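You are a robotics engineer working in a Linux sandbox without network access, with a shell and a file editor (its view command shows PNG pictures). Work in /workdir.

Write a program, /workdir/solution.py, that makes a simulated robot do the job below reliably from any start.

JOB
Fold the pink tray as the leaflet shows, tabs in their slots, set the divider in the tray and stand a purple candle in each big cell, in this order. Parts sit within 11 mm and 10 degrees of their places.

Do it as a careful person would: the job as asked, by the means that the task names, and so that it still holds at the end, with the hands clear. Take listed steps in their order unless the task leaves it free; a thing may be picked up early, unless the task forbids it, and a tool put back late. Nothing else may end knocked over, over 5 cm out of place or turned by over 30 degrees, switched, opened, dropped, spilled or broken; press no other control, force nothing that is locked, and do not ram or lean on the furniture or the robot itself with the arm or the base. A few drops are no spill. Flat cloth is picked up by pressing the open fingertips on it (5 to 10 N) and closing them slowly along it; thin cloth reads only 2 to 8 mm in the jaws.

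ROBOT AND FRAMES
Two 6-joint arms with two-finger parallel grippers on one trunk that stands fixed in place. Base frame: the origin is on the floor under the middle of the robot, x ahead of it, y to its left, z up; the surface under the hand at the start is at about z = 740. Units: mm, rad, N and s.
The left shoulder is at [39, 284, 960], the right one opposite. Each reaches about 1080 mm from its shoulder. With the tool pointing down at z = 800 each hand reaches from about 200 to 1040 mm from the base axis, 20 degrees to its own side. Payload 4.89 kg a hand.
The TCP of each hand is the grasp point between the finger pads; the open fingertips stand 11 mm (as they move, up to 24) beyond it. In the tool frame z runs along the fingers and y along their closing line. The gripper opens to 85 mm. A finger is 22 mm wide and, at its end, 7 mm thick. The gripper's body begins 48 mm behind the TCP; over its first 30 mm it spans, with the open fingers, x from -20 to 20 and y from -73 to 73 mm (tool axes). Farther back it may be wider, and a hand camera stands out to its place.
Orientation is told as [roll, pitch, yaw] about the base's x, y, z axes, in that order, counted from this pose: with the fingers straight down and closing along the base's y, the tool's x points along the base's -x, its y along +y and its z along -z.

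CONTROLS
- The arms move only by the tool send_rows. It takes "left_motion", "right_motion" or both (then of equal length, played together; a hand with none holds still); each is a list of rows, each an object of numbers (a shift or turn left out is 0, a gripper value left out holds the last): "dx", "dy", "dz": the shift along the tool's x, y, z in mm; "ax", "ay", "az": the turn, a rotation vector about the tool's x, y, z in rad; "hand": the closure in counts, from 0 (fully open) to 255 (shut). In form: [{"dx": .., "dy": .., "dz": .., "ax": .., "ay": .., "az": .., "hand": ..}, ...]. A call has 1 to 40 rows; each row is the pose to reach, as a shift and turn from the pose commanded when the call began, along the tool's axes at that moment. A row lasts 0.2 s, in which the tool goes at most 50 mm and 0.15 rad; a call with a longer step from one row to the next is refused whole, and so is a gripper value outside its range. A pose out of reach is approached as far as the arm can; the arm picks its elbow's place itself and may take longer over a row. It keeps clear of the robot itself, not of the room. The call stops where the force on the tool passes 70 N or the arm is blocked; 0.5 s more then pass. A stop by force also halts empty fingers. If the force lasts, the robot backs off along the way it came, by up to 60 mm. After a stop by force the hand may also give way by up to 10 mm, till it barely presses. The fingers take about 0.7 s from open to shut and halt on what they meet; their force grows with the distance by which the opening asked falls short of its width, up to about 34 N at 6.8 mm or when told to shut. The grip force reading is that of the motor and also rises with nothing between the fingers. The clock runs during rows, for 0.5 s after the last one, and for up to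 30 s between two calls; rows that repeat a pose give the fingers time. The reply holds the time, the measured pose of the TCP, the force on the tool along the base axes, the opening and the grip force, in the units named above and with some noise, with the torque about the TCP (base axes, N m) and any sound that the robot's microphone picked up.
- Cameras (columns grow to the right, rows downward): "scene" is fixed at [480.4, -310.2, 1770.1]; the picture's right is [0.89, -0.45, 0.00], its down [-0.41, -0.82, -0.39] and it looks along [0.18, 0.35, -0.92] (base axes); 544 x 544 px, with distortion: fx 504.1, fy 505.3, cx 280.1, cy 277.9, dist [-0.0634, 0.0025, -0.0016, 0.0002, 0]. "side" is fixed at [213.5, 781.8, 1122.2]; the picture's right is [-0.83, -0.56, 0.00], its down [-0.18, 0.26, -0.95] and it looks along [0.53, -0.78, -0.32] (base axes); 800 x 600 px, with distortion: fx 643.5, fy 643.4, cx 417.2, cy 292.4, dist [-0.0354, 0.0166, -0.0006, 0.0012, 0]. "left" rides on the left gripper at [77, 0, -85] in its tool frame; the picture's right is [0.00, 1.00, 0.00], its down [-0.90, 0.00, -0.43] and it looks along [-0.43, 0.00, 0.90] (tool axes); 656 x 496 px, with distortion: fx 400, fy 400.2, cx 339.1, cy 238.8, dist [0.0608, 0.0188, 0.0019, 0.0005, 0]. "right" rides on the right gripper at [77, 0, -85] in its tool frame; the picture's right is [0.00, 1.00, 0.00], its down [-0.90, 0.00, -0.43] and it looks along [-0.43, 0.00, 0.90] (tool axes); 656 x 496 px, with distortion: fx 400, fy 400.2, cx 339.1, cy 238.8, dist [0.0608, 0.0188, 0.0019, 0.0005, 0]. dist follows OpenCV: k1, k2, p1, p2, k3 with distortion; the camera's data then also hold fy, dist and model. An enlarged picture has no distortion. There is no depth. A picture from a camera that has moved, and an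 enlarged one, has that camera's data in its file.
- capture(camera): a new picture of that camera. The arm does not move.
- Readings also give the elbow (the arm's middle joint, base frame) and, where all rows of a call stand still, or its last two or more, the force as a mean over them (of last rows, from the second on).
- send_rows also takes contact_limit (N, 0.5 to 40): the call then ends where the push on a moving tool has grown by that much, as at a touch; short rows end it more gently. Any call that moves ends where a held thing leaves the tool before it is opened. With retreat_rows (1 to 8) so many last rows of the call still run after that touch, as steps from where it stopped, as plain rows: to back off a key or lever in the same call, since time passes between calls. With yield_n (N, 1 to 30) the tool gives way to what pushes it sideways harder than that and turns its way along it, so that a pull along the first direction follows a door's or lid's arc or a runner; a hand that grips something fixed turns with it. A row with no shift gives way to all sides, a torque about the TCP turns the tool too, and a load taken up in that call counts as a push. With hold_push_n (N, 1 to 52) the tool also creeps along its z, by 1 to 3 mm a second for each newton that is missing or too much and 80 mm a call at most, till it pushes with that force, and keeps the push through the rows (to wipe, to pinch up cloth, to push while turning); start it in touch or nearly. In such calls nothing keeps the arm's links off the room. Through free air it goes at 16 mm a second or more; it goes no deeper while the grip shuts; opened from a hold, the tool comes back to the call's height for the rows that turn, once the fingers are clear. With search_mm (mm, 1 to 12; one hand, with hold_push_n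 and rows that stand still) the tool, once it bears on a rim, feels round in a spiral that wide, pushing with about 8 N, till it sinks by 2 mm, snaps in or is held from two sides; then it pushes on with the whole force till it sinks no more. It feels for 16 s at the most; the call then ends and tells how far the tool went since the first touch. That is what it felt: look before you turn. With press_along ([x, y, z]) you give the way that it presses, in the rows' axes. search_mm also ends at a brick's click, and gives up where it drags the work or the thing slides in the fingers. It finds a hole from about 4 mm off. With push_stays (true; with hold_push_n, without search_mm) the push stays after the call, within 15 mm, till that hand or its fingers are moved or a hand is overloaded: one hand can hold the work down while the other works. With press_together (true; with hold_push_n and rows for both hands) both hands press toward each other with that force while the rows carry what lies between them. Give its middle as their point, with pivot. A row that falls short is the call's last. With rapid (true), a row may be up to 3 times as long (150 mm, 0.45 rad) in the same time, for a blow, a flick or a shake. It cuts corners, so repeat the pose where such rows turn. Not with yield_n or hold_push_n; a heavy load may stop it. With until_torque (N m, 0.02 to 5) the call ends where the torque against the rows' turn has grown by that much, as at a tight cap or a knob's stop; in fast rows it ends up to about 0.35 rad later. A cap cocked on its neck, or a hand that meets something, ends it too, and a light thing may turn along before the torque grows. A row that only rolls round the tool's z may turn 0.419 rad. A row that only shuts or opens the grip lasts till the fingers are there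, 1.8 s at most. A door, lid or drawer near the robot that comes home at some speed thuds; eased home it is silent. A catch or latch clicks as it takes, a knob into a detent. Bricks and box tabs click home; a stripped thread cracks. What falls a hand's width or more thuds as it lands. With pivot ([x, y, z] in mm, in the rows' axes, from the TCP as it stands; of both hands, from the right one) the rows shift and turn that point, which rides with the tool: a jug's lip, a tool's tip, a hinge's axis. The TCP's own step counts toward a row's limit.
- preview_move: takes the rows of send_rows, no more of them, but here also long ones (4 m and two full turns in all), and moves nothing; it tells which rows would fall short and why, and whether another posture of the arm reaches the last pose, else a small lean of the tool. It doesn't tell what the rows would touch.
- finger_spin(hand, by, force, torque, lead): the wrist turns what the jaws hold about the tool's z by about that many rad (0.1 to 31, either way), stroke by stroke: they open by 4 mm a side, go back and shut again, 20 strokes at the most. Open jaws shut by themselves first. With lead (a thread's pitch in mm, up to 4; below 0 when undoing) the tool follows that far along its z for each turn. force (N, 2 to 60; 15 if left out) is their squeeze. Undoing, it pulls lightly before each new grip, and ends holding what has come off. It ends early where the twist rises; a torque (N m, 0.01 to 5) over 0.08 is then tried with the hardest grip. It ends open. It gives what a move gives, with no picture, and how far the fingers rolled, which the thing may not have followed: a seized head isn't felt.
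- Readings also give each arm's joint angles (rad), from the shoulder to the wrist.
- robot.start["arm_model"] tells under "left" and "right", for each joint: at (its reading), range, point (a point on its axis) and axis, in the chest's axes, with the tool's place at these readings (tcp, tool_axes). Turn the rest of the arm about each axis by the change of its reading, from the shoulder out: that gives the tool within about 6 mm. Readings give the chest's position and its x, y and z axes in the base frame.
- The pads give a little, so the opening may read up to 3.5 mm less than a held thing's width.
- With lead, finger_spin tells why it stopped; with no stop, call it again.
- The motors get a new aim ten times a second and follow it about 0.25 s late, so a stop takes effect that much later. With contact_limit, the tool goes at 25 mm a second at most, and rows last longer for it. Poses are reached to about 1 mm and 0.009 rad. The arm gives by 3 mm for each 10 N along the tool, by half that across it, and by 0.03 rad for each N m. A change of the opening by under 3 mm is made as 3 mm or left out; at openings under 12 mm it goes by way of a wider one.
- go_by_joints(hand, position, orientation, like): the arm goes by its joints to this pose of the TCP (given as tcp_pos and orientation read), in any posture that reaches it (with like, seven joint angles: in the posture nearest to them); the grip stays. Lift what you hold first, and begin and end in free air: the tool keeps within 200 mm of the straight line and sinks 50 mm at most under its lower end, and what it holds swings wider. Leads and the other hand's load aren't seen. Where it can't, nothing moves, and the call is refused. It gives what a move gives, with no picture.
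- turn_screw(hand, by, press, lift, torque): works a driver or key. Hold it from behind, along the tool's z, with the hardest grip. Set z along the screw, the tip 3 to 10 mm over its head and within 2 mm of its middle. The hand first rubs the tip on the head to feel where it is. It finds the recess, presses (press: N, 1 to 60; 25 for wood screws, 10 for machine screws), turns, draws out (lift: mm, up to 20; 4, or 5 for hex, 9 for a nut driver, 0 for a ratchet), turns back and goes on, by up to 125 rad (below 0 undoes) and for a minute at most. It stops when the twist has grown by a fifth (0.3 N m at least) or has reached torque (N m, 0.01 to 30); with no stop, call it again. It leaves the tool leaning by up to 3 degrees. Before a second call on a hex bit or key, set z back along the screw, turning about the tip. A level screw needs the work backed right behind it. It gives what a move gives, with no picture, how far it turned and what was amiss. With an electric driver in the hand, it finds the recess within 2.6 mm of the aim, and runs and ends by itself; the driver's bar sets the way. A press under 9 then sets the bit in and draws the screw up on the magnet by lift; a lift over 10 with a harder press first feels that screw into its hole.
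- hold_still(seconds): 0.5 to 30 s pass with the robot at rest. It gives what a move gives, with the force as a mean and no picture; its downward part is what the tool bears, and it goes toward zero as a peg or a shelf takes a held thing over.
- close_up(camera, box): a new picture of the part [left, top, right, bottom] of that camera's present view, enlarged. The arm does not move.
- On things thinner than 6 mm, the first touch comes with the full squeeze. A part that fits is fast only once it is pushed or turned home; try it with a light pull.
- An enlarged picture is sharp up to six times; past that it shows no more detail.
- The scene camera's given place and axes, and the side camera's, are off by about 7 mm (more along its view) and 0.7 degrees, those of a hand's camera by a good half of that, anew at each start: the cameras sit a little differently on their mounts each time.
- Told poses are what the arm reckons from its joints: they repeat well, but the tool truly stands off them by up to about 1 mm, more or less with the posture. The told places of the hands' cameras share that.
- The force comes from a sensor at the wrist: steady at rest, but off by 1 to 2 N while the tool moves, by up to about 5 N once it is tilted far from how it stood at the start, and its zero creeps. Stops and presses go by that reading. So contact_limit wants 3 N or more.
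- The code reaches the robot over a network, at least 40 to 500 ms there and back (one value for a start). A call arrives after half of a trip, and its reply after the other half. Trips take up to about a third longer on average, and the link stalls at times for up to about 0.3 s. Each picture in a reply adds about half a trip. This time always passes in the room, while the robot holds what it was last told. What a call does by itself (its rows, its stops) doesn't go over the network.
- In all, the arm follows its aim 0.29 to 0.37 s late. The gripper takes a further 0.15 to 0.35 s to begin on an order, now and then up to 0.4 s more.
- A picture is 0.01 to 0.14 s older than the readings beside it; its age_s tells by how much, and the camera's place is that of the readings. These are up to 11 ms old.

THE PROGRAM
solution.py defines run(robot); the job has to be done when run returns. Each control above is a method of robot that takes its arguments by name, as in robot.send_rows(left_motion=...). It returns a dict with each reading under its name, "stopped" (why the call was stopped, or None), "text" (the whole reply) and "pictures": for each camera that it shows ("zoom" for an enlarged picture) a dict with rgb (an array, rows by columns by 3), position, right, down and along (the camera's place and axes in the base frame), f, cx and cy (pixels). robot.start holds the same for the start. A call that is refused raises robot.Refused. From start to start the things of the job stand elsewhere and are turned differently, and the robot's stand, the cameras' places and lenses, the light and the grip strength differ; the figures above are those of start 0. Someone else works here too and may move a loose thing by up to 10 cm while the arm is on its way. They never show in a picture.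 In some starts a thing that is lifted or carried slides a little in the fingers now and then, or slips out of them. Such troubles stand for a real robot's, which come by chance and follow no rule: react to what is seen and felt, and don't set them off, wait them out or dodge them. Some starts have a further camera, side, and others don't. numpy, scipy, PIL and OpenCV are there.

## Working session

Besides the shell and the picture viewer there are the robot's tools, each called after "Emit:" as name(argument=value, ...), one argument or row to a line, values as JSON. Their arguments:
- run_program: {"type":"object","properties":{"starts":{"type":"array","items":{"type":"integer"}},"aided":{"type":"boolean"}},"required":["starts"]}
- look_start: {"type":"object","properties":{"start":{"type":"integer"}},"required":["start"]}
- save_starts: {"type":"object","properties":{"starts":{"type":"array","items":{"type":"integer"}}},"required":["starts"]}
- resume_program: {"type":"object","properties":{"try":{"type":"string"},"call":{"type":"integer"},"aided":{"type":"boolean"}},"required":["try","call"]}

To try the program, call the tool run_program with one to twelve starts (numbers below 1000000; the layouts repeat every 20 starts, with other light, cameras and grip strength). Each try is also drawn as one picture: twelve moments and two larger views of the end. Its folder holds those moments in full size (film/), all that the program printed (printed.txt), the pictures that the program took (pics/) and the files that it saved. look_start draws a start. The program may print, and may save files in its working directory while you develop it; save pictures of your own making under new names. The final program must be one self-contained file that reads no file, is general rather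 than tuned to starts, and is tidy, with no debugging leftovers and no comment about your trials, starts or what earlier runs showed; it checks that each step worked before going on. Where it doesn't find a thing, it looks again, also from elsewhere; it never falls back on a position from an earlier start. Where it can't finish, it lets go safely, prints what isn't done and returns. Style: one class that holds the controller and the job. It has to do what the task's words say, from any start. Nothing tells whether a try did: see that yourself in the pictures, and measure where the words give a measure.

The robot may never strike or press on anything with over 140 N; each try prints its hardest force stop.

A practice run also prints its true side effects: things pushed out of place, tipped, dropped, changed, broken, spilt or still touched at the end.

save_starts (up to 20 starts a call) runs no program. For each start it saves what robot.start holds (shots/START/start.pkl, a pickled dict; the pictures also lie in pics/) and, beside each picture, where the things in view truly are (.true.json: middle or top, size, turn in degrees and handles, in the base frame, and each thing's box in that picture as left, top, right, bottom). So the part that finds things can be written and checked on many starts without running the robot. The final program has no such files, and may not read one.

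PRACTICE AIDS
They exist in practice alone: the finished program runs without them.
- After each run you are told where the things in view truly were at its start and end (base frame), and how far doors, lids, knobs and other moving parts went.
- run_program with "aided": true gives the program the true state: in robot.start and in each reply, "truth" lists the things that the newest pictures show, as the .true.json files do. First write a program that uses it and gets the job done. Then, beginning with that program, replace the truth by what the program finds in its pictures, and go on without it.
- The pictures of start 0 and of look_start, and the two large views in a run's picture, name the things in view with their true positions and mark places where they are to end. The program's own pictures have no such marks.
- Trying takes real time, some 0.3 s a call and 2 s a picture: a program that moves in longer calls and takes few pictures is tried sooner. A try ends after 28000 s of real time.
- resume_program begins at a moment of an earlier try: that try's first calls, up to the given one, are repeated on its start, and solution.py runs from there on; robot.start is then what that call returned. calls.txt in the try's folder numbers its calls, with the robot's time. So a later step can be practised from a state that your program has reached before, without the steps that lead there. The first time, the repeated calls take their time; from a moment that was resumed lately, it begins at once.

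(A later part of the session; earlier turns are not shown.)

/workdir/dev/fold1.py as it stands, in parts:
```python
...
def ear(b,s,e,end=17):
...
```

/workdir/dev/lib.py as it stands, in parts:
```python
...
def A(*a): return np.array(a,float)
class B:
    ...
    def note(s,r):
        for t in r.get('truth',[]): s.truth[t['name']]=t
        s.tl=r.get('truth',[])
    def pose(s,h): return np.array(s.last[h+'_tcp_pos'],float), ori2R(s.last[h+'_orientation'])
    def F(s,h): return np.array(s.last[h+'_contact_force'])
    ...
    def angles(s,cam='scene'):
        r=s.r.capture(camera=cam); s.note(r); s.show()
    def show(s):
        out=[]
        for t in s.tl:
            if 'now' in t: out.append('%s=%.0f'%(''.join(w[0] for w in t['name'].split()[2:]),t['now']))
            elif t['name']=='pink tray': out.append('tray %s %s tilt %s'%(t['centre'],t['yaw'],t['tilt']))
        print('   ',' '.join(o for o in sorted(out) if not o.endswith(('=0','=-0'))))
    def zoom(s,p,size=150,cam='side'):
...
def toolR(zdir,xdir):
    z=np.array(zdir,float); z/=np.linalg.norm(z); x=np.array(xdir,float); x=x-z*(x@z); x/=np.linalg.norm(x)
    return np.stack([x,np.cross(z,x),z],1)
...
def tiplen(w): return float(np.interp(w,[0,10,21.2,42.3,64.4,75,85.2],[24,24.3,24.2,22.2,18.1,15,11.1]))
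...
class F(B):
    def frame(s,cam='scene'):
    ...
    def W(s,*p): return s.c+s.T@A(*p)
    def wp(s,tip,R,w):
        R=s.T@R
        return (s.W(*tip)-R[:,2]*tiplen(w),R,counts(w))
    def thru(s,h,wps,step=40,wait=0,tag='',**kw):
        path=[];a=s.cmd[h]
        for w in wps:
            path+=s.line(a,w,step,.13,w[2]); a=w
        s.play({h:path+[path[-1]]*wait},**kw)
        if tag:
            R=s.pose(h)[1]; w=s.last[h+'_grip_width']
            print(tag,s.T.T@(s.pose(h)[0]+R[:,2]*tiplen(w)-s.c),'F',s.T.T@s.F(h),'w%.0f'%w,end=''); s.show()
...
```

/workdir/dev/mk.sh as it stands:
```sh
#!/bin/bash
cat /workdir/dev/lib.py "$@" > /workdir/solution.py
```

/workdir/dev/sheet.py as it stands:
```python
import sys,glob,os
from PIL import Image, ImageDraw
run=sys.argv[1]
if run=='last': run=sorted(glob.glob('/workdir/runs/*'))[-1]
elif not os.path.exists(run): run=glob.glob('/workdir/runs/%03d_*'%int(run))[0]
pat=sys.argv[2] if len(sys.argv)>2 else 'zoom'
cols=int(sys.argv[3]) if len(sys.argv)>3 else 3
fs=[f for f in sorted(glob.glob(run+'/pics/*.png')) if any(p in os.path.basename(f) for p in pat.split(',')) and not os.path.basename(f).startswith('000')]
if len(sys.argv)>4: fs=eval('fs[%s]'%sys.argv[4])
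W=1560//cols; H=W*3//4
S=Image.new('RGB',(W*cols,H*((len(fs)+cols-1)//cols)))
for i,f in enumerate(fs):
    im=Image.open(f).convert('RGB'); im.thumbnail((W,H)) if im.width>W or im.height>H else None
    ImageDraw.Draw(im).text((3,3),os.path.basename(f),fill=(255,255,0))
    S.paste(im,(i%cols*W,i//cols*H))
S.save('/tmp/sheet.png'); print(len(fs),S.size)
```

```bash
cd /workdir; cat > dev/e7.py <<'EOF'
def ang(b,name):
    return [t['now'] for t in b.tl if t['name']=='pink tray '+name][0]
def run(robot):
    b=F(robot); b.frame('side')
    s=-1;h='right'; R=toolR([0,0,-1],[0,s,0]); L=46.6
    at=lambda v,z:b.wp((0,s*(v+11),z),R,0)
    arc=lambda a,i:at(56+L*np.cos(a*D)-i,L*np.sin(a*D)-1)
    b.thru(h,[at(125,100),at(109,10)])
    def st():
        p,Rr=b.pose(h); t=b.T.T@(p+Rr[:,2]*24-b.c); f=b.T.T@b.F(h)
        return 'v%.1f z%.1f Fv%.1f Fz%.1f a%.1f|'%(-t[1]-11,t[2],-f[1],f[2],ang(b,'front wall'))
    for i,step in ((2,1),(2,8),(4,1),(4,8),(6,8)):
        b.thru(h,[at(107,-1)],step=3,wait=1); o=st()
        b.thru(h,[arc(0,i)],step=2,wait=2); o+=st()
        b.thru(h,[arc(9,i)],step=step); o+=st()
        for k in range(2):
            b.last=robot.hold_still(seconds=1); b.note(b.last); o+=st()
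        b.thru(h,[arc(9,-5)],step=5); o+=st()
        print(i,step,o)
    b.frame('side')
EOF
dev/mk.sh dev/e7.py
```

```text
(no output)
```

Emit:
resume_program(
  try="012_start17",
  call=31,
  aided=true,
)

```text
start 17: the program ran to its end; ended at 134 s after 33 calls; force stops 0; side effects: market tray is still touched; picture: runs/013_start17/film.png
truly, at the start (base frame, mm): pink tray middle [698.0, 60.0, 741.0], turned -23.0 degrees; card divider middle [614.0, -168.0, 762.0], turned 96.0 degrees; blossom candle middle [653.0, -342.0, 759.0], turned -6.0 degrees; blossom candle middle [756.0, -136.0, 773.0], turned 170.0 degrees; blossom candle middle [801.0, -261.0, 773.0], turned 42.0 degrees; pink tray left wall top middle [574.0, 114.0, 741.0], turned to -0.0 degrees (shut 90.0, open 0.0); pink tray left back ear middle [630.0, 174.0, 741.0], turned to 0.0 degrees (shut 90.0, open 0.0); pink tray left inner wall middle [551.0, 124.0, 741.0], turned to -0.0 degrees (shut 90.0, open 0.0); pink tray left outer wall middle [598.0, 103.0, 741.0], turned to 0.0 degrees (shut 90.0, open 0.0); pink tray left front ear middle [568.0, 31.0, 741.0], turned to -0.0 degrees (shut 90.0, open 0.0); pink tray back wall middle [730.0, 133.0, 741.0], turned to -0.0 degrees (shut 90.0, open 0.0); pink tray front wall middle [666.0, -13.0, 741.0], turned to -0.0 degrees (shut 90.0, open 0.0); candle board middle [715.0, -213.0, 746.0], turned -94.0 degrees; pink tray right back ear middle [828.0, 89.0, 741.0], turned to -0.0 degrees (shut 90.0, open 0.0); pink tray right outer wall middle [798.0, 16.0, 741.0], turned to 0.0 degrees (shut 90.0, open 0.0); pink tray right front ear middle [766.0, -54.0, 741.0], turned to -0.0 degrees (shut 90.0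, open 0.0)
truly, at the end (base frame, mm): pink tray middle [614.0, 89.0, 741.0], turned -1.0 degrees; card divider middle [614.0, -168.0, 762.0], turned 96.0 degrees; blossom candle middle [653.0, -342.0, 759.0], turned -6.0 degrees; blossom candle middle [756.0, -136.0, 773.0], turned 170.0 degrees; blossom candle middle [801.0, -261.0, 773.0], turned 42.0 degrees; pink tray back wall middle [615.0, 148.0, 764.0], turned to 82.5 degrees (shut 90.0, open 0.0); pink tray front wall middle [612.0, 9.0, 741.0], turned to 0.8 degrees (shut 90.0, open 0.0); pink tray right outer wall middle [723.0, 87.0, 741.0], turned to 0.1 degrees (shut 90.0, open 0.0); pink tray left outer wall middle [504.0, 91.0, 741.0], turned to 0.5 degrees (shut 90.0, open 0.0); pink tray right back ear middle [722.0, 147.0, 763.0], turned to -1.1 degrees (shut 90.0, open 0.0); pink tray left back ear middle [507.0, 150.0, 763.0], turned to -1.1 degrees (shut 90.0, open 0.0); pink tray right front ear middle [720.0, 9.0, 741.0], turned to 0.2 degrees (shut 90.0, open 0.0); pink tray left front ear middle [505.0, 13.0, 742.0], turned to 0.6 degrees (shut 90.0, open 0.0); pink tray right wall top middle [749.0, 87.0, 741.0], turned to 0.0 degrees (shut 90.0, open 0.0); pink tray left wall top middle [478.0, 91.0, 741.0], turned to -0.1 degrees (shut 90.0, open 0.0); pink tray right inner wall middle [774.0, 86.0, 741.0], turned to 0.0 degrees (shut 90.0, open 0.0)
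truly, parts that move: pink tray left wall top turns from 90 (shut) to 0 (open) degrees: -0 at the start, -0.1 to -0 on the way, -0.1 at the end; pink tray left back ear turns from 90 (shut) to 0 (open) degrees: 0 at the start, -3.1 to 0.2 on the way, -1.1 at the end; pink tray left inner wall turns from 90 (shut) to 0 (open) degrees: -0 at the start, -0 to 0.1 on the way, 0.1 at the end; pink tray left outer wall turns from 90 (shut) to 0 (open) degrees: 0 at the start, 0 to 0.5 on the way, 0.5 at the end; pink tray left front ear turns from 90 (shut) to 0 (open) degrees: -0 at the start, -0 to 0.6 on the way, 0.6 at the end; pink tray back wall turns from 90 (shut) to 0 (open) degrees: -0 at the start, -0 to 138.8 on the way, 82.5 at the end; pink tray front wall turns from 90 (shut) to 0 (open) degrees: -0 at the start, -0 to 7.2 on the way, 0.8 at the end; pink tray right back ear turns from 90 (shut) to 0 (open) degrees: -0 at the start, -3.1 to -0 on the way, -1.1 at the end
frame [613.  87. 740.] -0.8 False
    bw=83 lbe=-1 rbe=-1 tray [613.0, 87.0, 741.0] -1.0 tilt 0
2 1 v107.2 z0.0 Fv1.9 Fz4.4 a0.3|v102.9 z0.1 Fv8.0 Fz4.7 a0.2|v102.6 z4.7 Fv7.0 Fz-1.0 a5.9|v102.5 z4.8 Fv7.2 Fz-1.0 a6.0|v102.5 z4.8 Fv7.2 Fz-0.8 a6.0|v106.8 z5.7 Fv-0.1 Fz-0.2 a0.4|
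2 8 v106.3 z0.1 Fv0.6 Fz2.8 a0.4|v103.0 z0.0 Fv6.8 Fz4.3 a0.3|v102.6 z5.5 Fv6.8 Fz-0.8 a6.7|v102.6 z5.6 Fv6.7 Fz-1.2 a6.8|v102.5 z5.6 Fv6.5 Fz-1.2 a6.8|v106.7 z5.3 Fv-0.4 Fz-0.3 a0.4|
4 1 v106.4 z0.0 Fv1.1 Fz4.9 a0.4|v102.7 z0.1 Fv12.1 Fz7.7 a0.3|v102.5 z4.1 Fv9.8 Fz-0.7 a5.4|v102.4 z4.1 Fv9.6 Fz-0.4 a5.5|v102.4 z4.2 Fv9.2 Fz-0.4 a5.5|v106.5 z6.0 Fv-0.1 Fz-0.2 a1.1|
4 8 v106.6 z0.0 Fv1.2 Fz4.2 a1.1|v102.3 z0.0 Fv11.3 Fz5.1 a1.0|v102.2 z4.7 Fv9.2 Fz-0.6 a6.7|v102.1 z5.1 Fv9.2 Fz-1.0 a7.2|v102.0 z5.2 Fv8.8 Fz-1.2 a7.2|v106.4 z6.2 Fv-0.4 Fz-0.2 a0.3|
6 8 v106.8 z0.3 Fv0.3 Fz5.0 a0.3|v101.4 z0.1 Fv13.2 Fz5.8 a0.0|v100.9 z4.3 Fv11.1 Fz-0.3 a5.2|v100.8 z4.4 Fv11.0 Fz-0.3 a5.3|v100.7 z4.4 Fv10.8 Fz-0.7 a5.4|v106.3 z5.9 Fv-0.5 Fz-0.4 a0.8|
frame [613.8  89.  740. ] -0.8 False
    bw=82 fw=1 lbe=-1 lfe=1 rbe=-1 tray [614.0, 89.0, 741.0] -1.0 tilt 0
```

```bash
cd /workdir; cat > dev/e7.py <<'EOF'
def ang(b,name):
    return [t['now'] for t in b.tl if t['name']=='pink tray '+name][0]
def run(robot):
    b=F(robot); b.frame('side')
    s=-1;h='right'; R=toolR([0,0,-1],[0,s,0]); L=46.6
    at=lambda v,z:b.wp((0,s*(v+11),z),R,0)
    arc=lambda a,i:at(56+L*np.cos(a*D)-i,L*np.sin(a*D)-1)
    b.thru(h,[at(125,100),at(109,10)])
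    def st():
        p,Rr=b.pose(h); t=b.T.T@(p+Rr[:,2]*24-b.c); f=b.T.T@b.F(h); a=ang(b,'front wall')
        return 'v%.1f z%.1f Fv%.1f Fz%.1f a%.1f ez%.1f|'%(-t[1]-11,t[2],-f[1],f[2],a,1+L*np.sin(a*D)-np.cos(a*D))
    for i in (1.8,3):
        b.thru(h,[at(107,-1)],step=3,wait=1); print(st())
        b.thru(h,[arc(0,i)],step=2,wait=2); print(st())
        for a in (3,6,9,12,16,20,25,30,36,42):
            b.thru(h,[arc(a,i)]); print(a,st())
            if ang(b,'front wall')<a-8: break
        else: break
        b.thru(h,[at(107,20)])
EOF
dev/mk.sh dev/e7.py
```

```text
(no output)
```

Emit:
resume_program(
  try="012_start17",
  call=31,
  aided=true,
)

```text
start 17: the program ran to its end; ended at 98 s after 14 calls; force stops 0; side effects: market tray is still touched; market tray front is still touched; picture: runs/014_start17/film.png
truly, at the start (base frame, mm): pink tray middle [698.0, 60.0, 741.0], turned -23.0 degrees; card divider middle [614.0, -168.0, 762.0], turned 96.0 degrees; blossom candle middle [653.0, -342.0, 759.0], turned -6.0 degrees; blossom candle middle [756.0, -136.0, 773.0], turned 170.0 degrees; blossom candle middle [801.0, -261.0, 773.0], turned 42.0 degrees; pink tray left wall top middle [574.0, 114.0, 741.0], turned to -0.0 degrees (shut 90.0, open 0.0); pink tray left back ear middle [630.0, 174.0, 741.0], turned to 0.0 degrees (shut 90.0, open 0.0); pink tray left inner wall middle [551.0, 124.0, 741.0], turned to -0.0 degrees (shut 90.0, open 0.0); pink tray left outer wall middle [598.0, 103.0, 741.0], turned to 0.0 degrees (shut 90.0, open 0.0); pink tray left front ear middle [568.0, 31.0, 741.0], turned to -0.0 degrees (shut 90.0, open 0.0); pink tray back wall middle [730.0, 133.0, 741.0], turned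 to -0.0 degrees (shut 90.0, open 0.0); pink tray front wall middle [666.0, -13.0, 741.0], turned to -0.0 degrees (shut 90.0, open 0.0); candle board middle [715.0, -213.0, 746.0], turned -94.0 degrees; pink tray right back ear middle [828.0, 89.0, 741.0], turned to -0.0 degrees (shut 90.0, open 0.0); pink tray right outer wall middle [798.0, 16.0, 741.0], turned to 0.0 degrees (shut 90.0, open 0.0); pink tray right front ear middle [766.0, -54.0, 741.0], turned to -0.0 degrees (shut 90.0, open 0.0)
truly, at the end (base frame, mm): pink tray middle [613.0, 87.0, 741.0], turned -1.0 degrees; card divider middle [614.0, -168.0, 762.0], turned 96.0 degrees; blossom candle middle [653.0, -342.0, 759.0], turned -6.0 degrees; blossom candle middle [756.0, -136.0, 773.0], turned 170.0 degrees; blossom candle middle [801.0, -261.0, 773.0], turned 42.0 degrees; pink tray back wall middle [614.0, 146.0, 764.0], turned to 82.6 degrees (shut 90.0, open 0.0); pink tray front wall middle [612.0, 13.0, 756.0], turned to 40.8 degrees (shut 90.0, open 0.0); pink tray right outer wall middle [723.0, 85.0, 741.0], turned to 0.0 degrees (shut 90.0, open 0.0); pink tray left outer wall middle [504.0, 89.0, 741.0], turned to 0.0 degrees (shut 90.0, open 0.0); pink tray right back ear middle [722.0, 145.0, 763.0], turned to -1.1 degrees (shut 90.0, open 0.0); pink tray left back ear middle [507.0, 148.0, 763.0], turned to -1.1 degrees (shut 90.0, open 0.0); pink tray right front ear middle [720.0, 13.0, 755.0], turned to 0.2 degrees (shut 90.0, open 0.0); pink tray left front ear middle [505.0, 16.0, 755.0], turned to 0.0 degrees (shut 90.0, open 0.0); pink tray right wall top middle [749.0, 85.0, 741.0], turned to 0.0 degrees (shut 90.0, open 0.0); pink tray left wall top middle [478.0, 89.0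, 741.0], turned to -0.1 degrees (shut 90.0, open 0.0); pink tray right inner wall middle [774.0, 85.0, 741.0], turned to 0.0 degrees (shut 90.0, open 0.0)
truly, parts that move: pink tray left wall top turns from 90 (shut) to 0 (open) degrees: -0 at the start, -0.1 to -0 on the way, -0.1 at the end; pink tray left back ear turns from 90 (shut) to 0 (open) degrees: 0 at the start, -1.1 to 0 on the way, -1.1 at the end; pink tray left inner wall turns from 90 (shut) to 0 (open) degrees: -0 at the start, -0 to -0 on the way, -0 at the end; pink tray left outer wall turns from 90 (shut) to 0 (open) degrees: 0 at the start, 0 to 0 on the way, 0 at the end; pink tray left front ear turns from 90 (shut) to 0 (open) degrees: -0 at the start, -0 to -0 on the way, 0 at the end; pink tray back wall turns from 90 (shut) to 0 (open) degrees: -0 at the start, -0 to 82.6 on the way, 82.6 at the end; pink tray front wall turns from 90 (shut) to 0 (open) degrees: -0 at the start, -0 to 40.8 on the way, 40.8 at the end; pink tray right back ear turns from 90 (shut) to 0 (open) degrees: -0 at the start, -1.1 to -0 on the way, -1.1 at the end
frame [613.  87. 740.] -0.8 False
    bw=83 lbe=-1 rbe=-1 tray [613.0, 87.0, 741.0] -1.0 tilt 0
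v106.8 z0.0 Fv0.2 Fz3.0 a0.3 ez0.2|
v102.9 z0.1 Fv7.1 Fz4.8 a0.2 ez0.2|
3 v103.0 z0.6 Fv6.0 Fz-0.4 a0.8 ez0.7|
6 v102.9 z2.4 Fv5.8 Fz-0.6 a3.1 ez2.5|
9 v102.6 z4.7 Fv7.1 Fz-0.6 a6.0 ez4.9|
12 v102.5 z7.2 Fv7.3 Fz-1.1 a8.9 ez7.2|
16 v101.5 z10.6 Fv6.2 Fz-1.6 a13.2 ez10.7|
20 v100.9 z14.0 Fv6.2 Fz-1.9 a17.3 ez13.9|
25 v99.7 z18.1 Fv6.4 Fz-0.9 a22.4 ez17.8|
30 v97.6 z22.3 Fv8.1 Fz0.9 a28.1 ez22.1|
36 v95.2 z26.3 Fv7.8 Fz1.1 a34.1 ez26.3|
42 v91.9 z30.9 Fv8.7 Fz3.3 a40.8 ez30.7|
```

```bash
cd /workdir; cat > dev/fold2.py <<'EOF'
def ang(b,name):
    return [t['now'] for t in b.tl if t['name']=='pink tray '+name][0]
def hold(b,side,u=0,v=8,lean=None,t=25*D,depth=12):
    h='left' if side>0 else 'right'
    d=A(0,side,0) if lean is None else A(*lean,0)/np.linalg.norm(lean)
    R=toolR(-d*np.sin(t)+A(0,0,-np.cos(t)),d); z=2+11*np.sin(t)
    b.thru(h,[b.wp((u,side*v,110),R,0),b.wp((u,side*v,z+6),R,0)])
    b.thru(h,[b.wp((u,side*v,z-depth),R,0)],step=4,wait=2,tag='hold')
def clear(b,side):
    h='left' if side>0 else 'right'
    p,R=b.cmd[h]; b.thru(h,[(p+A(0,0,130),R,None),(p+A(0,side*150,150),R,None)])
def wall(b,s,top=143,dwell=15):
    h='left' if s>0 else 'right'
    R=toolR([0,0,-1],[0,s,0]); L=46.6
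    at=lambda v,z,t=0:b.wp(A(0,s*v,z)+11*A(0,s*np.cos(t),-np.sin(t)),toolR([0,-s*np.sin(t),-np.cos(t)],[0,s,0]),0)
    arc=lambda a,i:at(56+L*np.cos(a*D)-i,L*np.sin(a*D)-1)
    b.thru(h,[at(125,100),at(109,10)]); b.thru(h,[at(107,-1)],step=3,wait=1)
    i=2.5
    b.thru(h,[arc(0,i)],step=2,wait=2,tag='in')
    b.thru(h,[arc(a,i) for a in (2,4,6,9,12,16,20,25)],tag='lift')
    arc2=lambda a:at(56+32*np.cos(a*D)+np.sin(a*D),1+32*np.sin(a*D)-np.cos(a*D),np.interp(a,[90,130],[0,15*D]))
    b.thru(h,[arc(a,i) for a in (30,36,42,48,54,60)]+[at(70,36)]+[arc2(a) for a in np.linspace(90,top,10)],step=6,wait=3,tag='over')
    if dwell: b.r.hold_still(seconds=dwell)
    b.thru(h,[arc2(a) for a in np.linspace(top,90,6)]+[at(80,36),at(90,100)],tag='free')
EOF
cat > dev/e8.py <<'EOF'
def run(robot):
    b=F(robot)
    b.frame('side')
    hold(b,-1); wall(b,1)
    clear(b,-1); hold(b,1); wall(b,-1); b.angles('scene')
    ear(b,-1,-1); ear(b,-1,1); b.zoom(b.W(0,0,40),130)
    clear(b,1); hold(b,-1); b.angles('side')
    ear(b,1,-1); ear(b,1,1); clear(b,-1); b.zoom(b.W(0,0,40),130)
EOF
dev/mk.sh dev/fold1.py dev/fold2.py dev/e8.py
```

```text
(no output)
```

Emit:
resume_program(
  try="012_start17",
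  call=9,
  aided=true,
)

```text
start 17: the program ran to its end; ended at 184 s after 58 calls; force stops 0; side effects: none; picture: runs/015_start17/film.png
truly, at the start (base frame, mm): pink tray middle [698.0, 60.0, 741.0], turned -23.0 degrees; card divider middle [614.0, -168.0, 762.0], turned 96.0 degrees; blossom candle middle [653.0, -342.0, 759.0], turned -6.0 degrees; blossom candle middle [756.0, -136.0, 773.0], turned 170.0 degrees; blossom candle middle [801.0, -261.0, 773.0], turned 42.0 degrees; pink tray left wall top middle [574.0, 114.0, 741.0], turned to -0.0 degrees (shut 90.0, open 0.0); pink tray left back ear middle [630.0, 174.0, 741.0], turned to 0.0 degrees (shut 90.0, open 0.0); pink tray left inner wall middle [551.0, 124.0, 741.0], turned to -0.0 degrees (shut 90.0, open 0.0); pink tray left outer wall middle [598.0, 103.0, 741.0], turned to 0.0 degrees (shut 90.0, open 0.0); pink tray left front ear middle [568.0, 31.0, 741.0], turned to -0.0 degrees (shut 90.0, open 0.0); pink tray back wall middle [730.0, 133.0, 741.0], turned to -0.0 degrees (shut 90.0, open 0.0); pink tray front wall middle [666.0, -13.0, 741.0], turned to -0.0 degrees (shut 90.0, open 0.0); candle board middle [715.0, -213.0, 746.0], turned -94.0 degrees; pink tray right back ear middle [828.0, 89.0, 741.0], turned to -0.0 degrees (shut 90.0, open 0.0); pink tray right outer wall middle [798.0, 16.0, 741.0], turned to 0.0 degrees (shut 90.0, open 0.0); pink tray right front ear middle [766.0, -54.0, 741.0], turned to -0.0 degrees (shut 90.0, open 0.0)
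truly, at the end (base frame, mm): pink tray middle [615.0, 87.0, 741.0], turned -1.0 degrees; card divider middle [614.0, -168.0, 762.0], turned 96.0 degrees; blossom candle middle [653.0, -342.0, 759.0], turned -6.0 degrees; blossom candle middle [756.0, -136.0, 773.0], turned 170.0 degrees; blossom candle middle [801.0, -261.0, 773.0], turned 42.0 degrees; pink tray right back ear middle [700.0, 122.0, 767.0], turned to 87.8 degrees (shut 90.0, open 0.0); pink tray right outer wall middle [725.0, 85.0, 741.0], turned to 0.0 degrees (shut 90.0, open 0.0); pink tray right front ear middle [699.0, 50.0, 767.0], turned to 88.1 degrees (shut 90.0, open 0.0); pink tray right wall top middle [751.0, 85.0, 741.0], turned to 0.0 degrees (shut 90.0, open 0.0); pink tray back wall middle [616.0, 147.0, 764.0], turned to 79.0 degrees (shut 90.0, open 0.0); pink tray right inner wall middle [776.0, 85.0, 741.0], turned to -0.0 degrees (shut 90.0, open 0.0); pink tray front wall middle [614.0, 27.0, 764.0], turned to 79.6 degrees (shut 90.0, open 0.0); pink tray left front ear middle [530.0, 52.0, 767.0], turned to 86.5 degrees (shut 90.0, open 0.0); pink tray left back ear middle [531.0, 125.0, 767.0], turned to 86.5 degrees (shut 90.0, open 0.0); candle board middle [715.0, -213.0, 746.0], turned -94.0 degrees; pink tray left outer wall middle [506.0, 89.0, 741.0], turned to 0.0 degrees (shut 90.0, open 0.0)
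truly, parts that move: pink tray left wall top turns from 90 (shut) to 0 (open) degrees: -0 at the start, -0.1 to -0 on the way, -0.1 at the end; pink tray left back ear turns from 90 (shut) to 0 (open) degrees: 0 at the start, -6.8 to 160.6 on the way, 86.5 at the end; pink tray left inner wall turns from 90 (shut) to 0 (open) degrees: -0 at the start, -0 to 0.1 on the way, 0 at the end; pink tray left outer wall turns from 90 (shut) to 0 (open) degrees: 0 at the start, 0 to 0 on the way, 0 at the end; pink tray left front ear turns from 90 (shut) to 0 (open) degrees: -0 at the start, -5.2 to 159.7 on the way, 86.5 at the end; pink tray back wall turns from 90 (shut) to 0 (open) degrees: -0 at the start, -0 to 140.7 on the way, 79 at the end; pink tray front wall turns from 90 (shut) to 0 (open) degrees: -0 at the start, -0 to 139.9 on the way, 79.6 at the end; pink tray right back ear turns from 90 (shut) to 0 (open) degrees: -0 at the start, -6.8 to 161.2 on the way, 87.8 at the end
87.0, 741.0] -1.0 tilt 0
in [  0.9 114.2  -0.1] F [-1.6  6.3  4.9] w0    tray [613.0, 87.0, 741.0] -1.0 tilt 0
lift [  0.8 110.2  19. ] F [-0.  10.6  1.4] w0    bw=24 tray [613.0, 87.0, 741.0] -1.0 tilt 0
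over [ 0.5 42.5 19.2] F [-0.7  3.2  3.9] w0    bw=140 lbe=-5 rbe=-5 tray [613.0, 87.0, 741.0] -1.0 tilt 0
free [  0.6 100.5  99.2] F [-0.2  0.3  0.5] w0    bw=84 lbe=-1 rbe=-1 tray [613.0, 87.0, 741.0] -1.0 tilt 0
hold [1.4 8.3 5.8] F [-7.7 -0.  29.8] w0    bw=84 lbe=-1 rbe=-1 tray [613.0, 87.0, 741.0] -1.0 tilt 0
in [  -0.2 -114.3    0. ] F [ 0.8 -8.3  2.4] w0    bw=84 lbe=-1 rbe=-1 tray [614.0, 87.0, 741.0] -1.0 tilt 0
lift [  -0.4 -110.2   18.9] F [ 0.7 -7.8  0. ] w0    bw=84 fw=24 lbe=-1 rbe=-1 tray [614.0, 87.0, 741.0] -1.0 tilt 0
over [ -0.4 -42.6  20.3] F [-1.7 -2.4  3.7] w0    bw=84 fw=139 lbe=-1 lfe=-3 rbe=-1 rfe=-3 tray [614.0, 87.0, 741.0] -1.0 tilt 0
free [   0.2 -100.6  100.2] F [-0.   0.1 -0.6] w0    bw=84 fw=83 lbe=-1 lfe=-1 rbe=-1 rfe=-1 tray [614.0, 87.0, 741.0] -1.0 tilt 0
    bw=84 fw=83 lbe=-1 lfe=-1 rbe=-1 rfe=-1 tray [614.0, 87.0, 741.0] -1.0 tilt 0
pinch [-65.8 -56.2  14.5] F [-0.6 -0.4 -0.1] w17    bw=84 fw=80 lbe=-1 lfe=160 rbe=-1 rfe=-1 tray [615.0, 87.0, 741.0] -1.0 tilt 0
free [-106.8  -55.2  100.4] F [-0.3 -0.  -0.2] w40    bw=84 fw=79 lbe=-1 lfe=87 rbe=-1 rfe=-1 tray [615.0, 87.0, 741.0] -1.0 tilt 0
pinch [ 66.  -56.6  14.6] F [0.8 0.2 0.1] w18    bw=84 fw=80 lbe=-1 lfe=87 rbe=-1 rfe=162 tray [615.0, 87.0, 741.0] -1.0 tilt 0
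free [106.4 -55.6  99.5] F [-0.2 -0.  -0.4] w40    bw=84 fw=80 lbe=-1 lfe=87 rbe=-1 rfe=88 tray [615.0, 87.0, 741.0] -1.0 tilt 0
    bw=84 fw=80 lbe=-1 lfe=87 rbe=-1 rfe=88 tray [615.0, 87.0, 741.0] -1.0 tilt 0
hold [-0.2 -8.   6.2] F [-7.4 -2.4 24.1] w0    bw=84 fw=80 lbe=-1 lfe=87 rbe=-1 rfe=88 tray [615.0, 87.0, 741.0] -1.0 tilt 0
    bw=84 fw=80 lbe=-1 lfe=87 rbe=-1 rfe=88 tray [615.0, 87.0, 741.0] -1.0 tilt 0
pinch [-65.9  56.8  14.3] F [-0.5 -0.8 -0.7] w17    bw=80 fw=80 lbe=161 lfe=87 rbe=-1 rfe=88 tray [615.0, 87.0, 741.0] -1.0 tilt 0
free [-106.1   55.7   98.6] F [-0.3 -0.  -0.2] w40    bw=79 fw=80 lbe=87 lfe=87 rbe=-1 rfe=88 tray [615.0, 87.0, 741.0] -1.0 tilt 0
pinch [67.3 56.9 14.6] F [ 0.  -0.5  0. ] w17    bw=80 fw=80 lbe=86 lfe=86 rbe=161 rfe=88 tray [616.0, 87.0, 741.0] -1.0 tilt 0
free [107.3  55.9  99.8] F [-0.4 -0.3  0.3] w40    bw=79 fw=80 lbe=86 lfe=86 rbe=88 rfe=88 tray [616.0, 87.0, 741.0] -1.0 tilt 0
    bw=79 fw=80 lbe=86 lfe=86 rbe=88 rfe=88 tray [615.0, 87.0, 741.0] -1.0 tilt 0
```

```bash
cd /workdir; cat > dev/e9.py <<'EOF'
def endw(b,e):
    s=e; h='left' if s>0 else 'right'; n='right' if e>0 else 'left'
    R=toolR([0,0,-1],[0,s,0])
    at=lambda q,z,w=0:b.wp((e*(q+7+w/2),0,z),R,w)
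    arc=lambda a,i:at(132.7+5*np.cos(a*D/2)+44.6*np.cos(a*D)-i,5*np.sin(a*D/2)+44.6*np.sin(a*D)-1)
    def st(tag):
        p,Rr=b.pose(h); w=b.last[h+'_grip_width']; t=b.T.T@(p+Rr[:,2]*tiplen(w)-b.c); f=b.T.T@b.F(h)
        print(tag,'q%.1f z%.1f w%.1f Fp%.1f Fz%.1f | %.0f %.0f %.0f | bw%.0f fw%.0f e%.0f %.0f'%(e*t[0]-7-w/2,t[2],w,e*f[0],f[2],ang(b,n+' outer wall'),ang(b,n+' wall top'),ang(b,n+' inner wall'),ang(b,'back wall'),ang(b,'front wall'),ang(b,n+' back ear'),ang(b,n+' front ear')),[l for l in b.last['text'].split('\n') if 'click' in l or 'sound' in l])
    b.thru(h,[at(195,100),at(189,10)]); b.thru(h,[at(187,-1)],step=3,wait=1); st('down')
    i=2.5
    b.thru(h,[arc(0,i)],step=2,wait=2); st('in')
    b.thru(h,[arc(a,i) for a in (2,4,6,9)]); st('lift')
    b.thru(h,[arc(a,i) for a in (12,16,20,25)]); st('lift')
    b.thru(h,[arc(a,i) for a in (30,36,42,48)]); st('lift')
    if ang(b,n+' wall top')+ang(b,n+' inner wall')+ang(b,n+' outer wall')<20: return
    for q,z,w in ((150,33,0),(135,38,0),(120,45,0),(100,55,0),(86,62,0),(70,64,0),(70,64,30),(70,64,60),(60,56,60),(54,48,60),(52,35,60),(53,22,55),(58,20,40),(64,18,25),(70,16,14),(73,16,4)):
        b.thru(h,[at(q,z,w)],step=5,wait=1); st('go')
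        if (q,w) in ((86,0),(54,60),(53,55),(73,4)): b.zoom(b.W(e*70,0,40),110)
    b.thru(h,[at(66,16,22)],wait=2); st('open')
    b.thru(h,[at(66,100,22)]); st('up'); b.zoom(b.W(e*70,0,40),110)
def run(robot):
    b=F(robot)
    b.frame('side')
    hold(b,-1,u=-40,v=0,lean=(-1,-1)); endw(b,1)
EOF
dev/mk.sh dev/fold1.py dev/fold2.py dev/e9.py; tail -3 runs/015_start17/calls.txt
```

```text
65 183.6 s send_rows
66 183.6 s capture
67 183.7 s close_up
```

Emit:
resume_program(
  try="015_start17",
  call=65,
  aided=true,
)

```text
start 17: the program crashed; ended at 232 s after 35 calls; force stops 0; side effects: market tray is still touched; picture: runs/016_start17/film.png
truly, at the start (base frame, mm): pink tray middle [698.0, 60.0, 741.0], turned -23.0 degrees; card divider middle [614.0, -168.0, 762.0], turned 96.0 degrees; blossom candle middle [653.0, -342.0, 759.0], turned -6.0 degrees; blossom candle middle [756.0, -136.0, 773.0], turned 170.0 degrees; blossom candle middle [801.0, -261.0, 773.0], turned 42.0 degrees; pink tray left wall top middle [574.0, 114.0, 741.0], turned to -0.0 degrees (shut 90.0, open 0.0); pink tray left back ear middle [630.0, 174.0, 741.0], turned to 0.0 degrees (shut 90.0, open 0.0); pink tray left inner wall middle [551.0, 124.0, 741.0], turned to -0.0 degrees (shut 90.0, open 0.0); pink tray left outer wall middle [598.0, 103.0, 741.0], turned to 0.0 degrees (shut 90.0, open 0.0); pink tray left front ear middle [568.0, 31.0, 741.0], turned to -0.0 degrees (shut 90.0, open 0.0); pink tray back wall middle [730.0, 133.0, 741.0], turned to -0.0 degrees (shut 90.0, open 0.0); pink tray front wall middle [666.0, -13.0, 741.0], turned to -0.0 degrees (shut 90.0, open 0.0); candle board middle [715.0, -213.0, 746.0], turned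 -94.0 degrees; pink tray right back ear middle [828.0, 89.0, 741.0], turned to -0.0 degrees (shut 90.0, open 0.0); pink tray right outer wall middle [798.0, 16.0, 741.0], turned to 0.0 degrees (shut 90.0, open 0.0); pink tray right front ear middle [766.0, -54.0, 741.0], turned to -0.0 degrees (shut 90.0, open 0.0)
truly, at the end (base frame, mm): pink tray middle [616.0, 88.0, 741.0], turned -1.0 degrees; card divider middle [614.0, -168.0, 762.0], turned 96.0 degrees; blossom candle middle [653.0, -342.0, 759.0], turned -6.0 degrees; blossom candle middle [756.0, -136.0, 773.0], turned 170.0 degrees; blossom candle middle [801.0, -261.0, 773.0], turned 42.0 degrees; pink tray left front ear middle [531.0, 53.0, 767.0], turned to 86.5 degrees (shut 90.0, open 0.0); pink tray left back ear middle [532.0, 125.0, 767.0], turned to 86.5 degrees (shut 90.0, open 0.0); pink tray left outer wall middle [507.0, 89.0, 741.0], turned to 0.0 degrees (shut 90.0, open 0.0); pink tray front wall middle [615.0, 27.0, 764.0], turned to 79.5 degrees (shut 90.0, open 0.0); pink tray back wall middle [617.0, 148.0, 764.0], turned to 79.0 degrees (shut 90.0, open 0.0); pink tray left wall top middle [481.0, 90.0, 741.0], turned to -0.1 degrees (shut 90.0, open 0.0); pink tray right back ear middle [701.0, 123.0, 767.0], turned to 87.8 degrees (shut 90.0, open 0.0); pink tray right front ear middle [700.0, 50.0, 767.0], turned to 88.1 degrees (shut 90.0, open 0.0); pink tray left inner wall middle [455.0, 90.0, 741.0], turned to 0.0 degrees (shut 90.0, open 0.0); pink tray right inner wall middle [768.0, 85.0, 759.0], turned to 48.9 degrees (shut 90.0, open 0.0); pink tray right outer wall middle [725.0, 86.0, 741.0], turned to 0.0 degrees (shut 90.0, open 0.0)
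truly, parts that move: pink tray left wall top turns from 90 (shut) to 0 (open) degrees: -0 at the start, -0.1 to -0 on the way, -0.1 at the end; pink tray left back ear turns from 90 (shut) to 0 (open) degrees: 0 at the start, -6.8 to 160.6 on the way, 86.5 at the end; pink tray left inner wall turns from 90 (shut) to 0 (open) degrees: -0 at the start, -0 to 0.1 on the way, 0 at the end; pink tray left outer wall turns from 90 (shut) to 0 (open) degrees: 0 at the start, 0 to 0 on the way, 0 at the end; pink tray left front ear turns from 90 (shut) to 0 (open) degrees: -0 at the start, -5.2 to 159.7 on the way, 86.5 at the end; pink tray back wall turns from 90 (shut) to 0 (open) degrees: -0 at the start, -0 to 140.7 on the way, 79 at the end; pink tray front wall turns from 90 (shut) to 0 (open) degrees: -0 at the start, -0 to 139.9 on the way, 79.5 at the end; pink tray right back ear turns from 90 (shut) to 0 (open) degrees: -0 at the start, -6.8 to 161.2 on the way, 87.8 at the end
 | -0 2 49 | bw79 fw80 e88 88 []
    bw=79 fw=80 lbe=86 lfe=86 rbe=88 rfe=88 riw=49 rwt=2 tray [616.0, 87.0, 741.0] -1.0 tilt 0
go q69.7 z64.5 w0.0 Fp0.6 Fz0.1 | 0 2 49 | bw79 fw80 e88 88 []
go q69.6 z64.4 w29.9 Fp-0.3 Fz0.1 | 0 2 49 | bw79 fw80 e88 88 []
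go q69.1 z64.5 w60.0 Fp-0.7 Fz-0.7 | 0 2 49 | bw79 fw80 e88 88 []
go q59.7 z56.6 w60.0 Fp0.4 Fz0.0 | 0 2 49 | bw79 fw80 e88 88 []
go q53.2 z48.6 w60.0 Fp-0.4 Fz0.0 | 0 2 49 | bw79 fw80 e88 88 []
    bw=79 fw=80 lbe=86 lfe=86 rbe=88 rfe=88 riw=49 rwt=2 tray [616.0, 87.0, 741.0] -1.0 tilt 0
go q51.1 z35.7 w60.0 Fp-0.5 Fz0.5 | 0 2 49 | bw79 fw80 e88 88 []
go q52.6 z22.2 w54.8 Fp-0.3 Fz0.9 | 0 2 49 | bw79 fw80 e88 88 []
    bw=79 fw=80 lbe=86 lfe=86 rbe=88 rfe=88 riw=49 rwt=2 tray [616.0, 87.0, 741.0] -1.0 tilt 0
go q57.1 z20.3 w40.0 Fp-0.1 Fz0.9 | 0 2 49 | bw79 fw80 e88 88 []
go q63.4 z18.3 w24.9 Fp-0.2 Fz0.8 | 0 2 49 | bw79 fw80 e88 88 []
go q69.0 z16.7 w13.9 Fp-0.5 Fz0.6 | 0 2 49 | bw79 fw80 e88 88 []
go q72.1 z16.5 w4.1 Fp0.2 Fz0.1 | 0 2 49 | bw79 fw80 e92 92 []
    bw=79 fw=80 lbe=86 lfe=86 rbe=92 rfe=92 riw=49 rwt=2 tray [616.0, 87.0, 741.0] -1.0 tilt 0
open q64.8 z16.8 w22.0 Fp0.3 Fz-0.4 | 0 2 49 | bw79 fw80 e88 88 []
Traceback (most recent call last):
  File "solution.py", line 209, in run
    hold(b,-1,u=-40,v=0,lean=(-1,-1)); endw(b,1)
                                       ~~~~^^^^^
  File "solution.py", line 205, in endw
    b.thru(h,[at(66,100,22)]); st('up'); b.zoom(b.W(e*70,0,40),110)
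                               ~~^^^^^^
  File "solution.py", line 193, in st
    print(tag,'q%.1f z%.1f w%.1f Fp%.1f Fz%.1f | %.0f %.0f %.0f | bw%.0f fw%.0f e%.0f %.0f'%(e*t[0]-7-w/2,t[2],w,e*f[0],f[2],ang(b,n+' outer wall'),ang(b,n+' wall top'),ang(b,n+' inner wall'),ang(b,'back wall'),ang(b,'front wall'),ang(b,n+' back ear'),ang(b,n+' front ear')),[l for l in b.last['text'].split('\n') if 'click' in l or 'sound' in l])
                                                                                                                                                    ~~~^^^^^^^^^^^^^^^^^
  File "solution.py", line 163, in ang
    return [t['now'] for t in b.tl if t['name']=='pink tray '+name][0]
           ~~~~~~~~~~~~~~~~~~~~~~~~~~~~~~~~~~~~~~~~~~~~~~~~~~~~~~~~^^^
IndexError: list index out of range
```

```bash
cd /workdir; head -16 runs/016_start17/printed.txt | cut -c1-150; cat runs/016_start17/calls.txt | sed -n 64,80p
```

```text
frame [615.4  87.  740. ] -0.6 False
    bw=79 fw=80 lbe=86 lfe=86 rbe=88 rfe=88 tray [615.0, 87.0, 741.0] -1.0 tilt 0
hold [-39.7  -0.    6.2] F [-5.3 -2.3 23. ] w0    bw=79 fw=80 lbe=86 lfe=86 rbe=88 rfe=88 tray [616.0, 87.0, 741.0] -1.0 tilt 0
down q186.2 z0.1 w0.0 Fp0.5 Fz2.6 | 0 0 -0 | bw79 fw80 e88 88 []
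in q181.1 z0.2 w0.0 Fp5.9 Fz1.1 | 0 0 0 | bw79 fw80 e88 88 []
lift q180.3 z7.5 w0.0 Fp7.3 Fz0.2 | -0 4 5 | bw79 fw80 e88 88 []
lift q176.4 z19.9 w0.0 Fp5.1 Fz1.6 | -0 12 13 | bw79 fw80 e88 88 []
lift q165.5 z35.4 w0.0 Fp2.8 Fz1.6 | -0 15 32 | bw79 fw80 e88 88 []
go q153.6 z40.9 w0.0 Fp7.1 Fz13.4 | -0 2 63 | bw79 fw80 e88 88 []
go q135.6 z45.1 w0.0 Fp1.8 Fz13.4 | -0 1 88 | bw79 fw80 e88 88 []
go q119.0 z45.7 w0.0 Fp0.2 Fz0.7 | -0 8 96 | bw79 fw80 e88 88 []
go q99.3 z55.3 w0.0 Fp0.1 Fz0.0 | -0 2 49 | bw79 fw80 e88 88 []
go q85.3 z62.4 w0.0 Fp0.3 Fz-0.1 | -0 2 49 | bw79 fw80 e88 88 []
    bw=79 fw=80 lbe=86 lfe=86 rbe=88 rfe=88 riw=49 rwt=2 tray [616.0, 87.0, 741.0] -1.0 tilt 0
go q69.7 z64.5 w0.0 Fp0.6 Fz0.1 | 0 2 49 | bw79 fw80 e88 88 []
go q69.6 z64.4 w29.9 Fp-0.3 Fz0.1 | 0 2 49 | bw79 fw80 e88 88 []
64 181.2 s send_rows
65 183.6 s send_rows
66 183.6 s capture
67 186.4 s send_rows
68 188.6 s send_rows
69 192.5 s send_rows
70 194.2 s send_rows
71 196.2 s send_rows
72 197.7 s send_rows
73 199.3 s send_rows
74 200.8 s send_rows
75 202.3 s send_rows
76 204.1 s send_rows
77 205.8 s send_rows
78 207.8 s send_rows
79 209.5 s send_rows
80 209.6 s capture
```

```bash
cd /workdir; python - <<'EOF'
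s=open('dev/e9.py').read()
s=s.replace("""    if ang(b,n+' wall top')+ang(b,n+' inner wall')+ang(b,n+' outer wall')<20: return
    for q,z,w in ((150,33,0),(135,38,0),""","""    b.thru(h,[arc(a,1.5) for a in (54,60,66,72,78)]); st('lift')
    b.thru(h,[at(160,52),at(190,45),at(190,10)]); st('free')
    for q,z,w in ((176,10,0),(165,20,0),(152,28,0),(135,36,0),""")
s=s.replace("b.zoom(b.W(e*70,0,40),110)\n    b.thru(h,[at(66,16","b.zoom(b.W(e*70,0,40),110); b.angles('side')\n    b.thru(h,[at(66,16")
s=s.replace("return [t['now'] for t in b.tl if t['name']=='pink tray '+name][0]","")
s="def ang(b,name): return ([t['now'] for t in b.tl if t['name']=='pink tray '+name]+[-99])[0]\n"+s
s=s.replace("hold(b,-1,u=-40,v=0,lean=(-1,-1)); endw","endw")
open('dev/e9.py','w').write(s)
s=open('dev/lib.py').read()
s=s.replace("r=s.r.capture(camera=cam); s.note(r); s.show()","r=s.r.capture(camera=cam); s.note(r)").replace("s.note(r); s.show()\n        return r","s.note(r)\n        return r")
open('dev/lib.py','w').write(s)
EOF
dev/mk.sh dev/fold1.py dev/fold2.py dev/e9.py
```

```text
(no output)
```

Emit:
resume_program(
  try="016_start17",
  call=68,
  aided=true,
)

```text
start 17: the program ran to its end; ended at 237 s after 43 calls; force stops 0; side effects: market tray is still touched; picture: runs/017_start17/film.png
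truly, at the start (base frame, mm): pink tray middle [698.0, 60.0, 741.0], turned -23.0 degrees; card divider middle [614.0, -168.0, 762.0], turned 96.0 degrees; blossom candle middle [653.0, -342.0, 759.0], turned -6.0 degrees; blossom candle middle [756.0, -136.0, 773.0], turned 170.0 degrees; blossom candle middle [801.0, -261.0, 773.0], turned 42.0 degrees; pink tray left wall top middle [574.0, 114.0, 741.0], turned to -0.0 degrees (shut 90.0, open 0.0); pink tray left back ear middle [630.0, 174.0, 741.0], turned to 0.0 degrees (shut 90.0, open 0.0); pink tray left inner wall middle [551.0, 124.0, 741.0], turned to -0.0 degrees (shut 90.0, open 0.0); pink tray left outer wall middle [598.0, 103.0, 741.0], turned to 0.0 degrees (shut 90.0, open 0.0); pink tray left front ear middle [568.0, 31.0, 741.0], turned to -0.0 degrees (shut 90.0, open 0.0); pink tray back wall middle [730.0, 133.0, 741.0], turned to -0.0 degrees (shut 90.0, open 0.0); pink tray front wall middle [666.0, -13.0, 741.0], turned to -0.0 degrees (shut 90.0, open 0.0); candle board middle [715.0, -213.0, 746.0], turned -94.0 degrees; pink tray right back ear middle [828.0, 89.0, 741.0], turned to -0.0 degrees (shut 90.0, open 0.0); pink tray right outer wall middle [798.0, 16.0, 741.0], turned to 0.0 degrees (shut 90.0, open 0.0); pink tray right front ear middle [766.0, -54.0, 741.0], turned to -0.0 degrees (shut 90.0, open 0.0)
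truly, at the end (base frame, mm): pink tray middle [618.0, 88.0, 741.0], turned -1.0 degrees; card divider middle [614.0, -168.0, 762.0], turned 96.0 degrees; blossom candle middle [653.0, -342.0, 759.0], turned -6.0 degrees; blossom candle middle [756.0, -136.0, 773.0], turned 170.0 degrees; blossom candle middle [801.0, -261.0, 773.0], turned 42.0 degrees; pink tray left front ear middle [532.0, 54.0, 766.0], turned to 86.4 degrees (shut 90.0, open 0.0); pink tray left back ear middle [533.0, 124.0, 766.0], turned to 86.4 degrees (shut 90.0, open 0.0); pink tray left outer wall middle [508.0, 89.0, 741.0], turned to 0.5 degrees (shut 90.0, open 0.0); pink tray front wall middle [617.0, 29.0, 764.0], turned to 82.0 degrees (shut 90.0, open 0.0); pink tray right inner wall middle [713.0, 87.0, 794.0], turned to 73.9 degrees (shut 90.0, open 0.0); pink tray back wall middle [618.0, 147.0, 764.0], turned to 82.0 degrees (shut 90.0, open 0.0); pink tray right wall top middle [733.0, 86.0, 780.0], turned to 25.2 degrees (shut 90.0, open 0.0); pink tray left wall top middle [482.0, 90.0, 741.0], turned to -0.1 degrees (shut 90.0, open 0.0); pink tray right front ear middle [701.0, 52.0, 766.0], turned to 88.1 degrees (shut 90.0, open 0.0); pink tray right back ear middle [702.0, 122.0, 766.0], turned to 87.8 degrees (shut 90.0, open 0.0); pink tray right outer wall middle [718.0, 87.0, 760.0], turned to 51.8 degrees (shut 90.0, open 0.0)
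truly, parts that move: pink tray left wall top turns from 90 (shut) to 0 (open) degrees: -0 at the start, -0.1 to -0 on the way, -0.1 at the end; pink tray left back ear turns from 90 (shut) to 0 (open) degrees: 0 at the start, 0 to 86.5 on the way, 86.4 at the end; pink tray left inner wall turns from 90 (shut) to 0 (open) degrees: -0 at the start, -0 to -0 on the way, 0 at the end; pink tray left outer wall turns from 90 (shut) to 0 (open) degrees: 0 at the start, 0 to 0.5 on the way, 0.5 at the end; pink tray left front ear turns from 90 (shut) to 0 (open) degrees: -0 at the start, -0 to 86.5 on the way, 86.4 at the end; pink tray back wall turns from 90 (shut) to 0 (open) degrees: -0 at the start, -0 to 82 on the way, 82 at the end; pink tray front wall turns from 90 (shut) to 0 (open) degrees: -0 at the start, -0 to 82 on the way, 82 at the end; pink tray right back ear turns from 90 (shut) to 0 (open) degrees: -0 at the start, -0 to 90.1 on the way, 87.8 at the end
frame [615.6  87.  740. ] -0.6 False
    bw=79 fw=80 lbe=86 lfe=86 rbe=88 rfe=88 tray [616.0, 87.0, 741.0] -1.0 tilt 0
down q186.8 z0.0 w0.0 Fp0.9 Fz2.7 | 0 0 -0 | bw79 fw80 e88 88 []
in q181.0 z0.2 w0.0 Fp6.2 Fz2.8 | 0 -0 -0 | bw79 fw80 e88 88 []
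lift q180.5 z6.7 w0.0 Fp6.6 Fz-0.2 | -0 4 4 | bw79 fw80 e88 88 []
lift q176.7 z19.6 w0.0 Fp5.2 Fz1.3 | -0 12 12 | bw79 fw80 e88 88 []
lift q165.2 z35.5 w0.0 Fp3.1 Fz2.2 | -0 17 32 | bw79 fw80 e88 88 []
lift q144.1 z46.4 w0.0 Fp1.9 Fz2.0 | -0 16 62 | bw79 fw80 e88 88 []
free q189.3 z9.7 w0.0 Fp0.4 Fz0.1 | 0 3 28 | bw79 fw80 e88 -99 []
go q175.8 z10.0 w0.0 Fp1.7 Fz0.7 | -0 6 38 | bw79 fw80 e88 88 []
go q164.7 z20.1 w0.0 Fp0.4 Fz-1.0 | 3 11 49 | bw79 fw80 e88 88 []
go q151.9 z28.2 w0.0 Fp1.0 Fz0.0 | 6 14 59 | bw79 fw80 e88 88 []
go q135.4 z36.4 w0.0 Fp1.5 Fz-0.3 | 15 16 70 | bw79 fw80 e88 88 []
go q119.5 z45.2 w0.0 Fp1.4 Fz0.2 | 30 16 77 | bw79 fw80 e88 88 []
go q100.0 z55.4 w0.0 Fp1.0 Fz0.9 | 51 14 74 | bw79 fw80 e88 88 []
go q85.8 z62.1 w0.0 Fp0.6 Fz0.4 | 68 12 63 | bw79 fw80 e88 88 []
go q69.9 z64.3 w0.0 Fp0.1 Fz0.6 | 82 10 57 | bw79 fw80 e88 88 []
go q69.9 z64.7 w29.9 Fp-0.4 Fz0.6 | 80 10 63 | bw79 fw80 e88 88 []
go q69.7 z64.9 w60.0 Fp-0.4 Fz1.0 | 75 11 69 | bw79 fw80 e88 88 []
go q59.2 z56.4 w60.0 Fp-0.1 Fz1.0 | 83 14 77 | bw79 fw80 e88 88 []
go q53.9 z48.1 w60.0 Fp-0.3 Fz1.7 | 89 14 88 | bw79 fw80 e89 89 []
go q51.7 z35.8 w60.0 Fp0.1 Fz1.7 | 90 14 110 | bw79 fw80 e90 90 []
go q52.0 z22.5 w55.1 Fp-0.2 Fz1.5 | 90 14 125 | bw79 fw80 e90 90 []
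go q55.1 z19.7 w40.9 Fp-4.5 Fz0.1 | 90 21 126 | bw80 fw80 e90 90 []
go q62.0 z18.2 w25.2 Fp-5.1 Fz-1.4 | 90 28 126 | bw80 fw80 e90 90 []
go q68.2 z15.0 w13.3 Fp-3.9 Fz-1.6 | 90 41 126 | bw81 fw81 e90 90 []
go q74.8 z15.5 w6.4 Fp6.8 Fz-0.3 | 91 53 126 | bw82 fw82 e90 90 []
open q65.3 z16.3 w22.0 Fp-1.3 Fz0.6 | 90 42 120 | bw82 fw82 e90 90 []
up q65.8 z99.9 w21.5 Fp-0.1 Fz-0.3 | 52 25 74 | bw82 fw82 e88 88 []
```

```bash
cd /workdir; sed -n 88,115p runs/017_start17/calls.txt | tr '\n' ';'; python dev/sheet.py last zoom 3
```

```text
88 218.1 s send_rows;89 219.8 s send_rows;90 221.6 s send_rows;91 223.1 s send_rows;92 224.5 s send_rows;93 224.5 s capture;94 224.7 s close_up;95 224.8 s capture;96 226.4 s send_rows;97 227.9 s send_rows;98 228.0 s capture;99 228.1 s close_up;100 228.2 s capture;101 229.4 s send_rows;102 230.6 s send_rows;103 232.4 s send_rows;104 234.2 s send_rows;105 234.2 s capture;106 234.4 s close_up;107 234.5 s capture;108 235.9 s send_rows;109 237.2 s send_rows;110 237.3 s capture;111 237.4 s close_up;5 (1560, 780)
```

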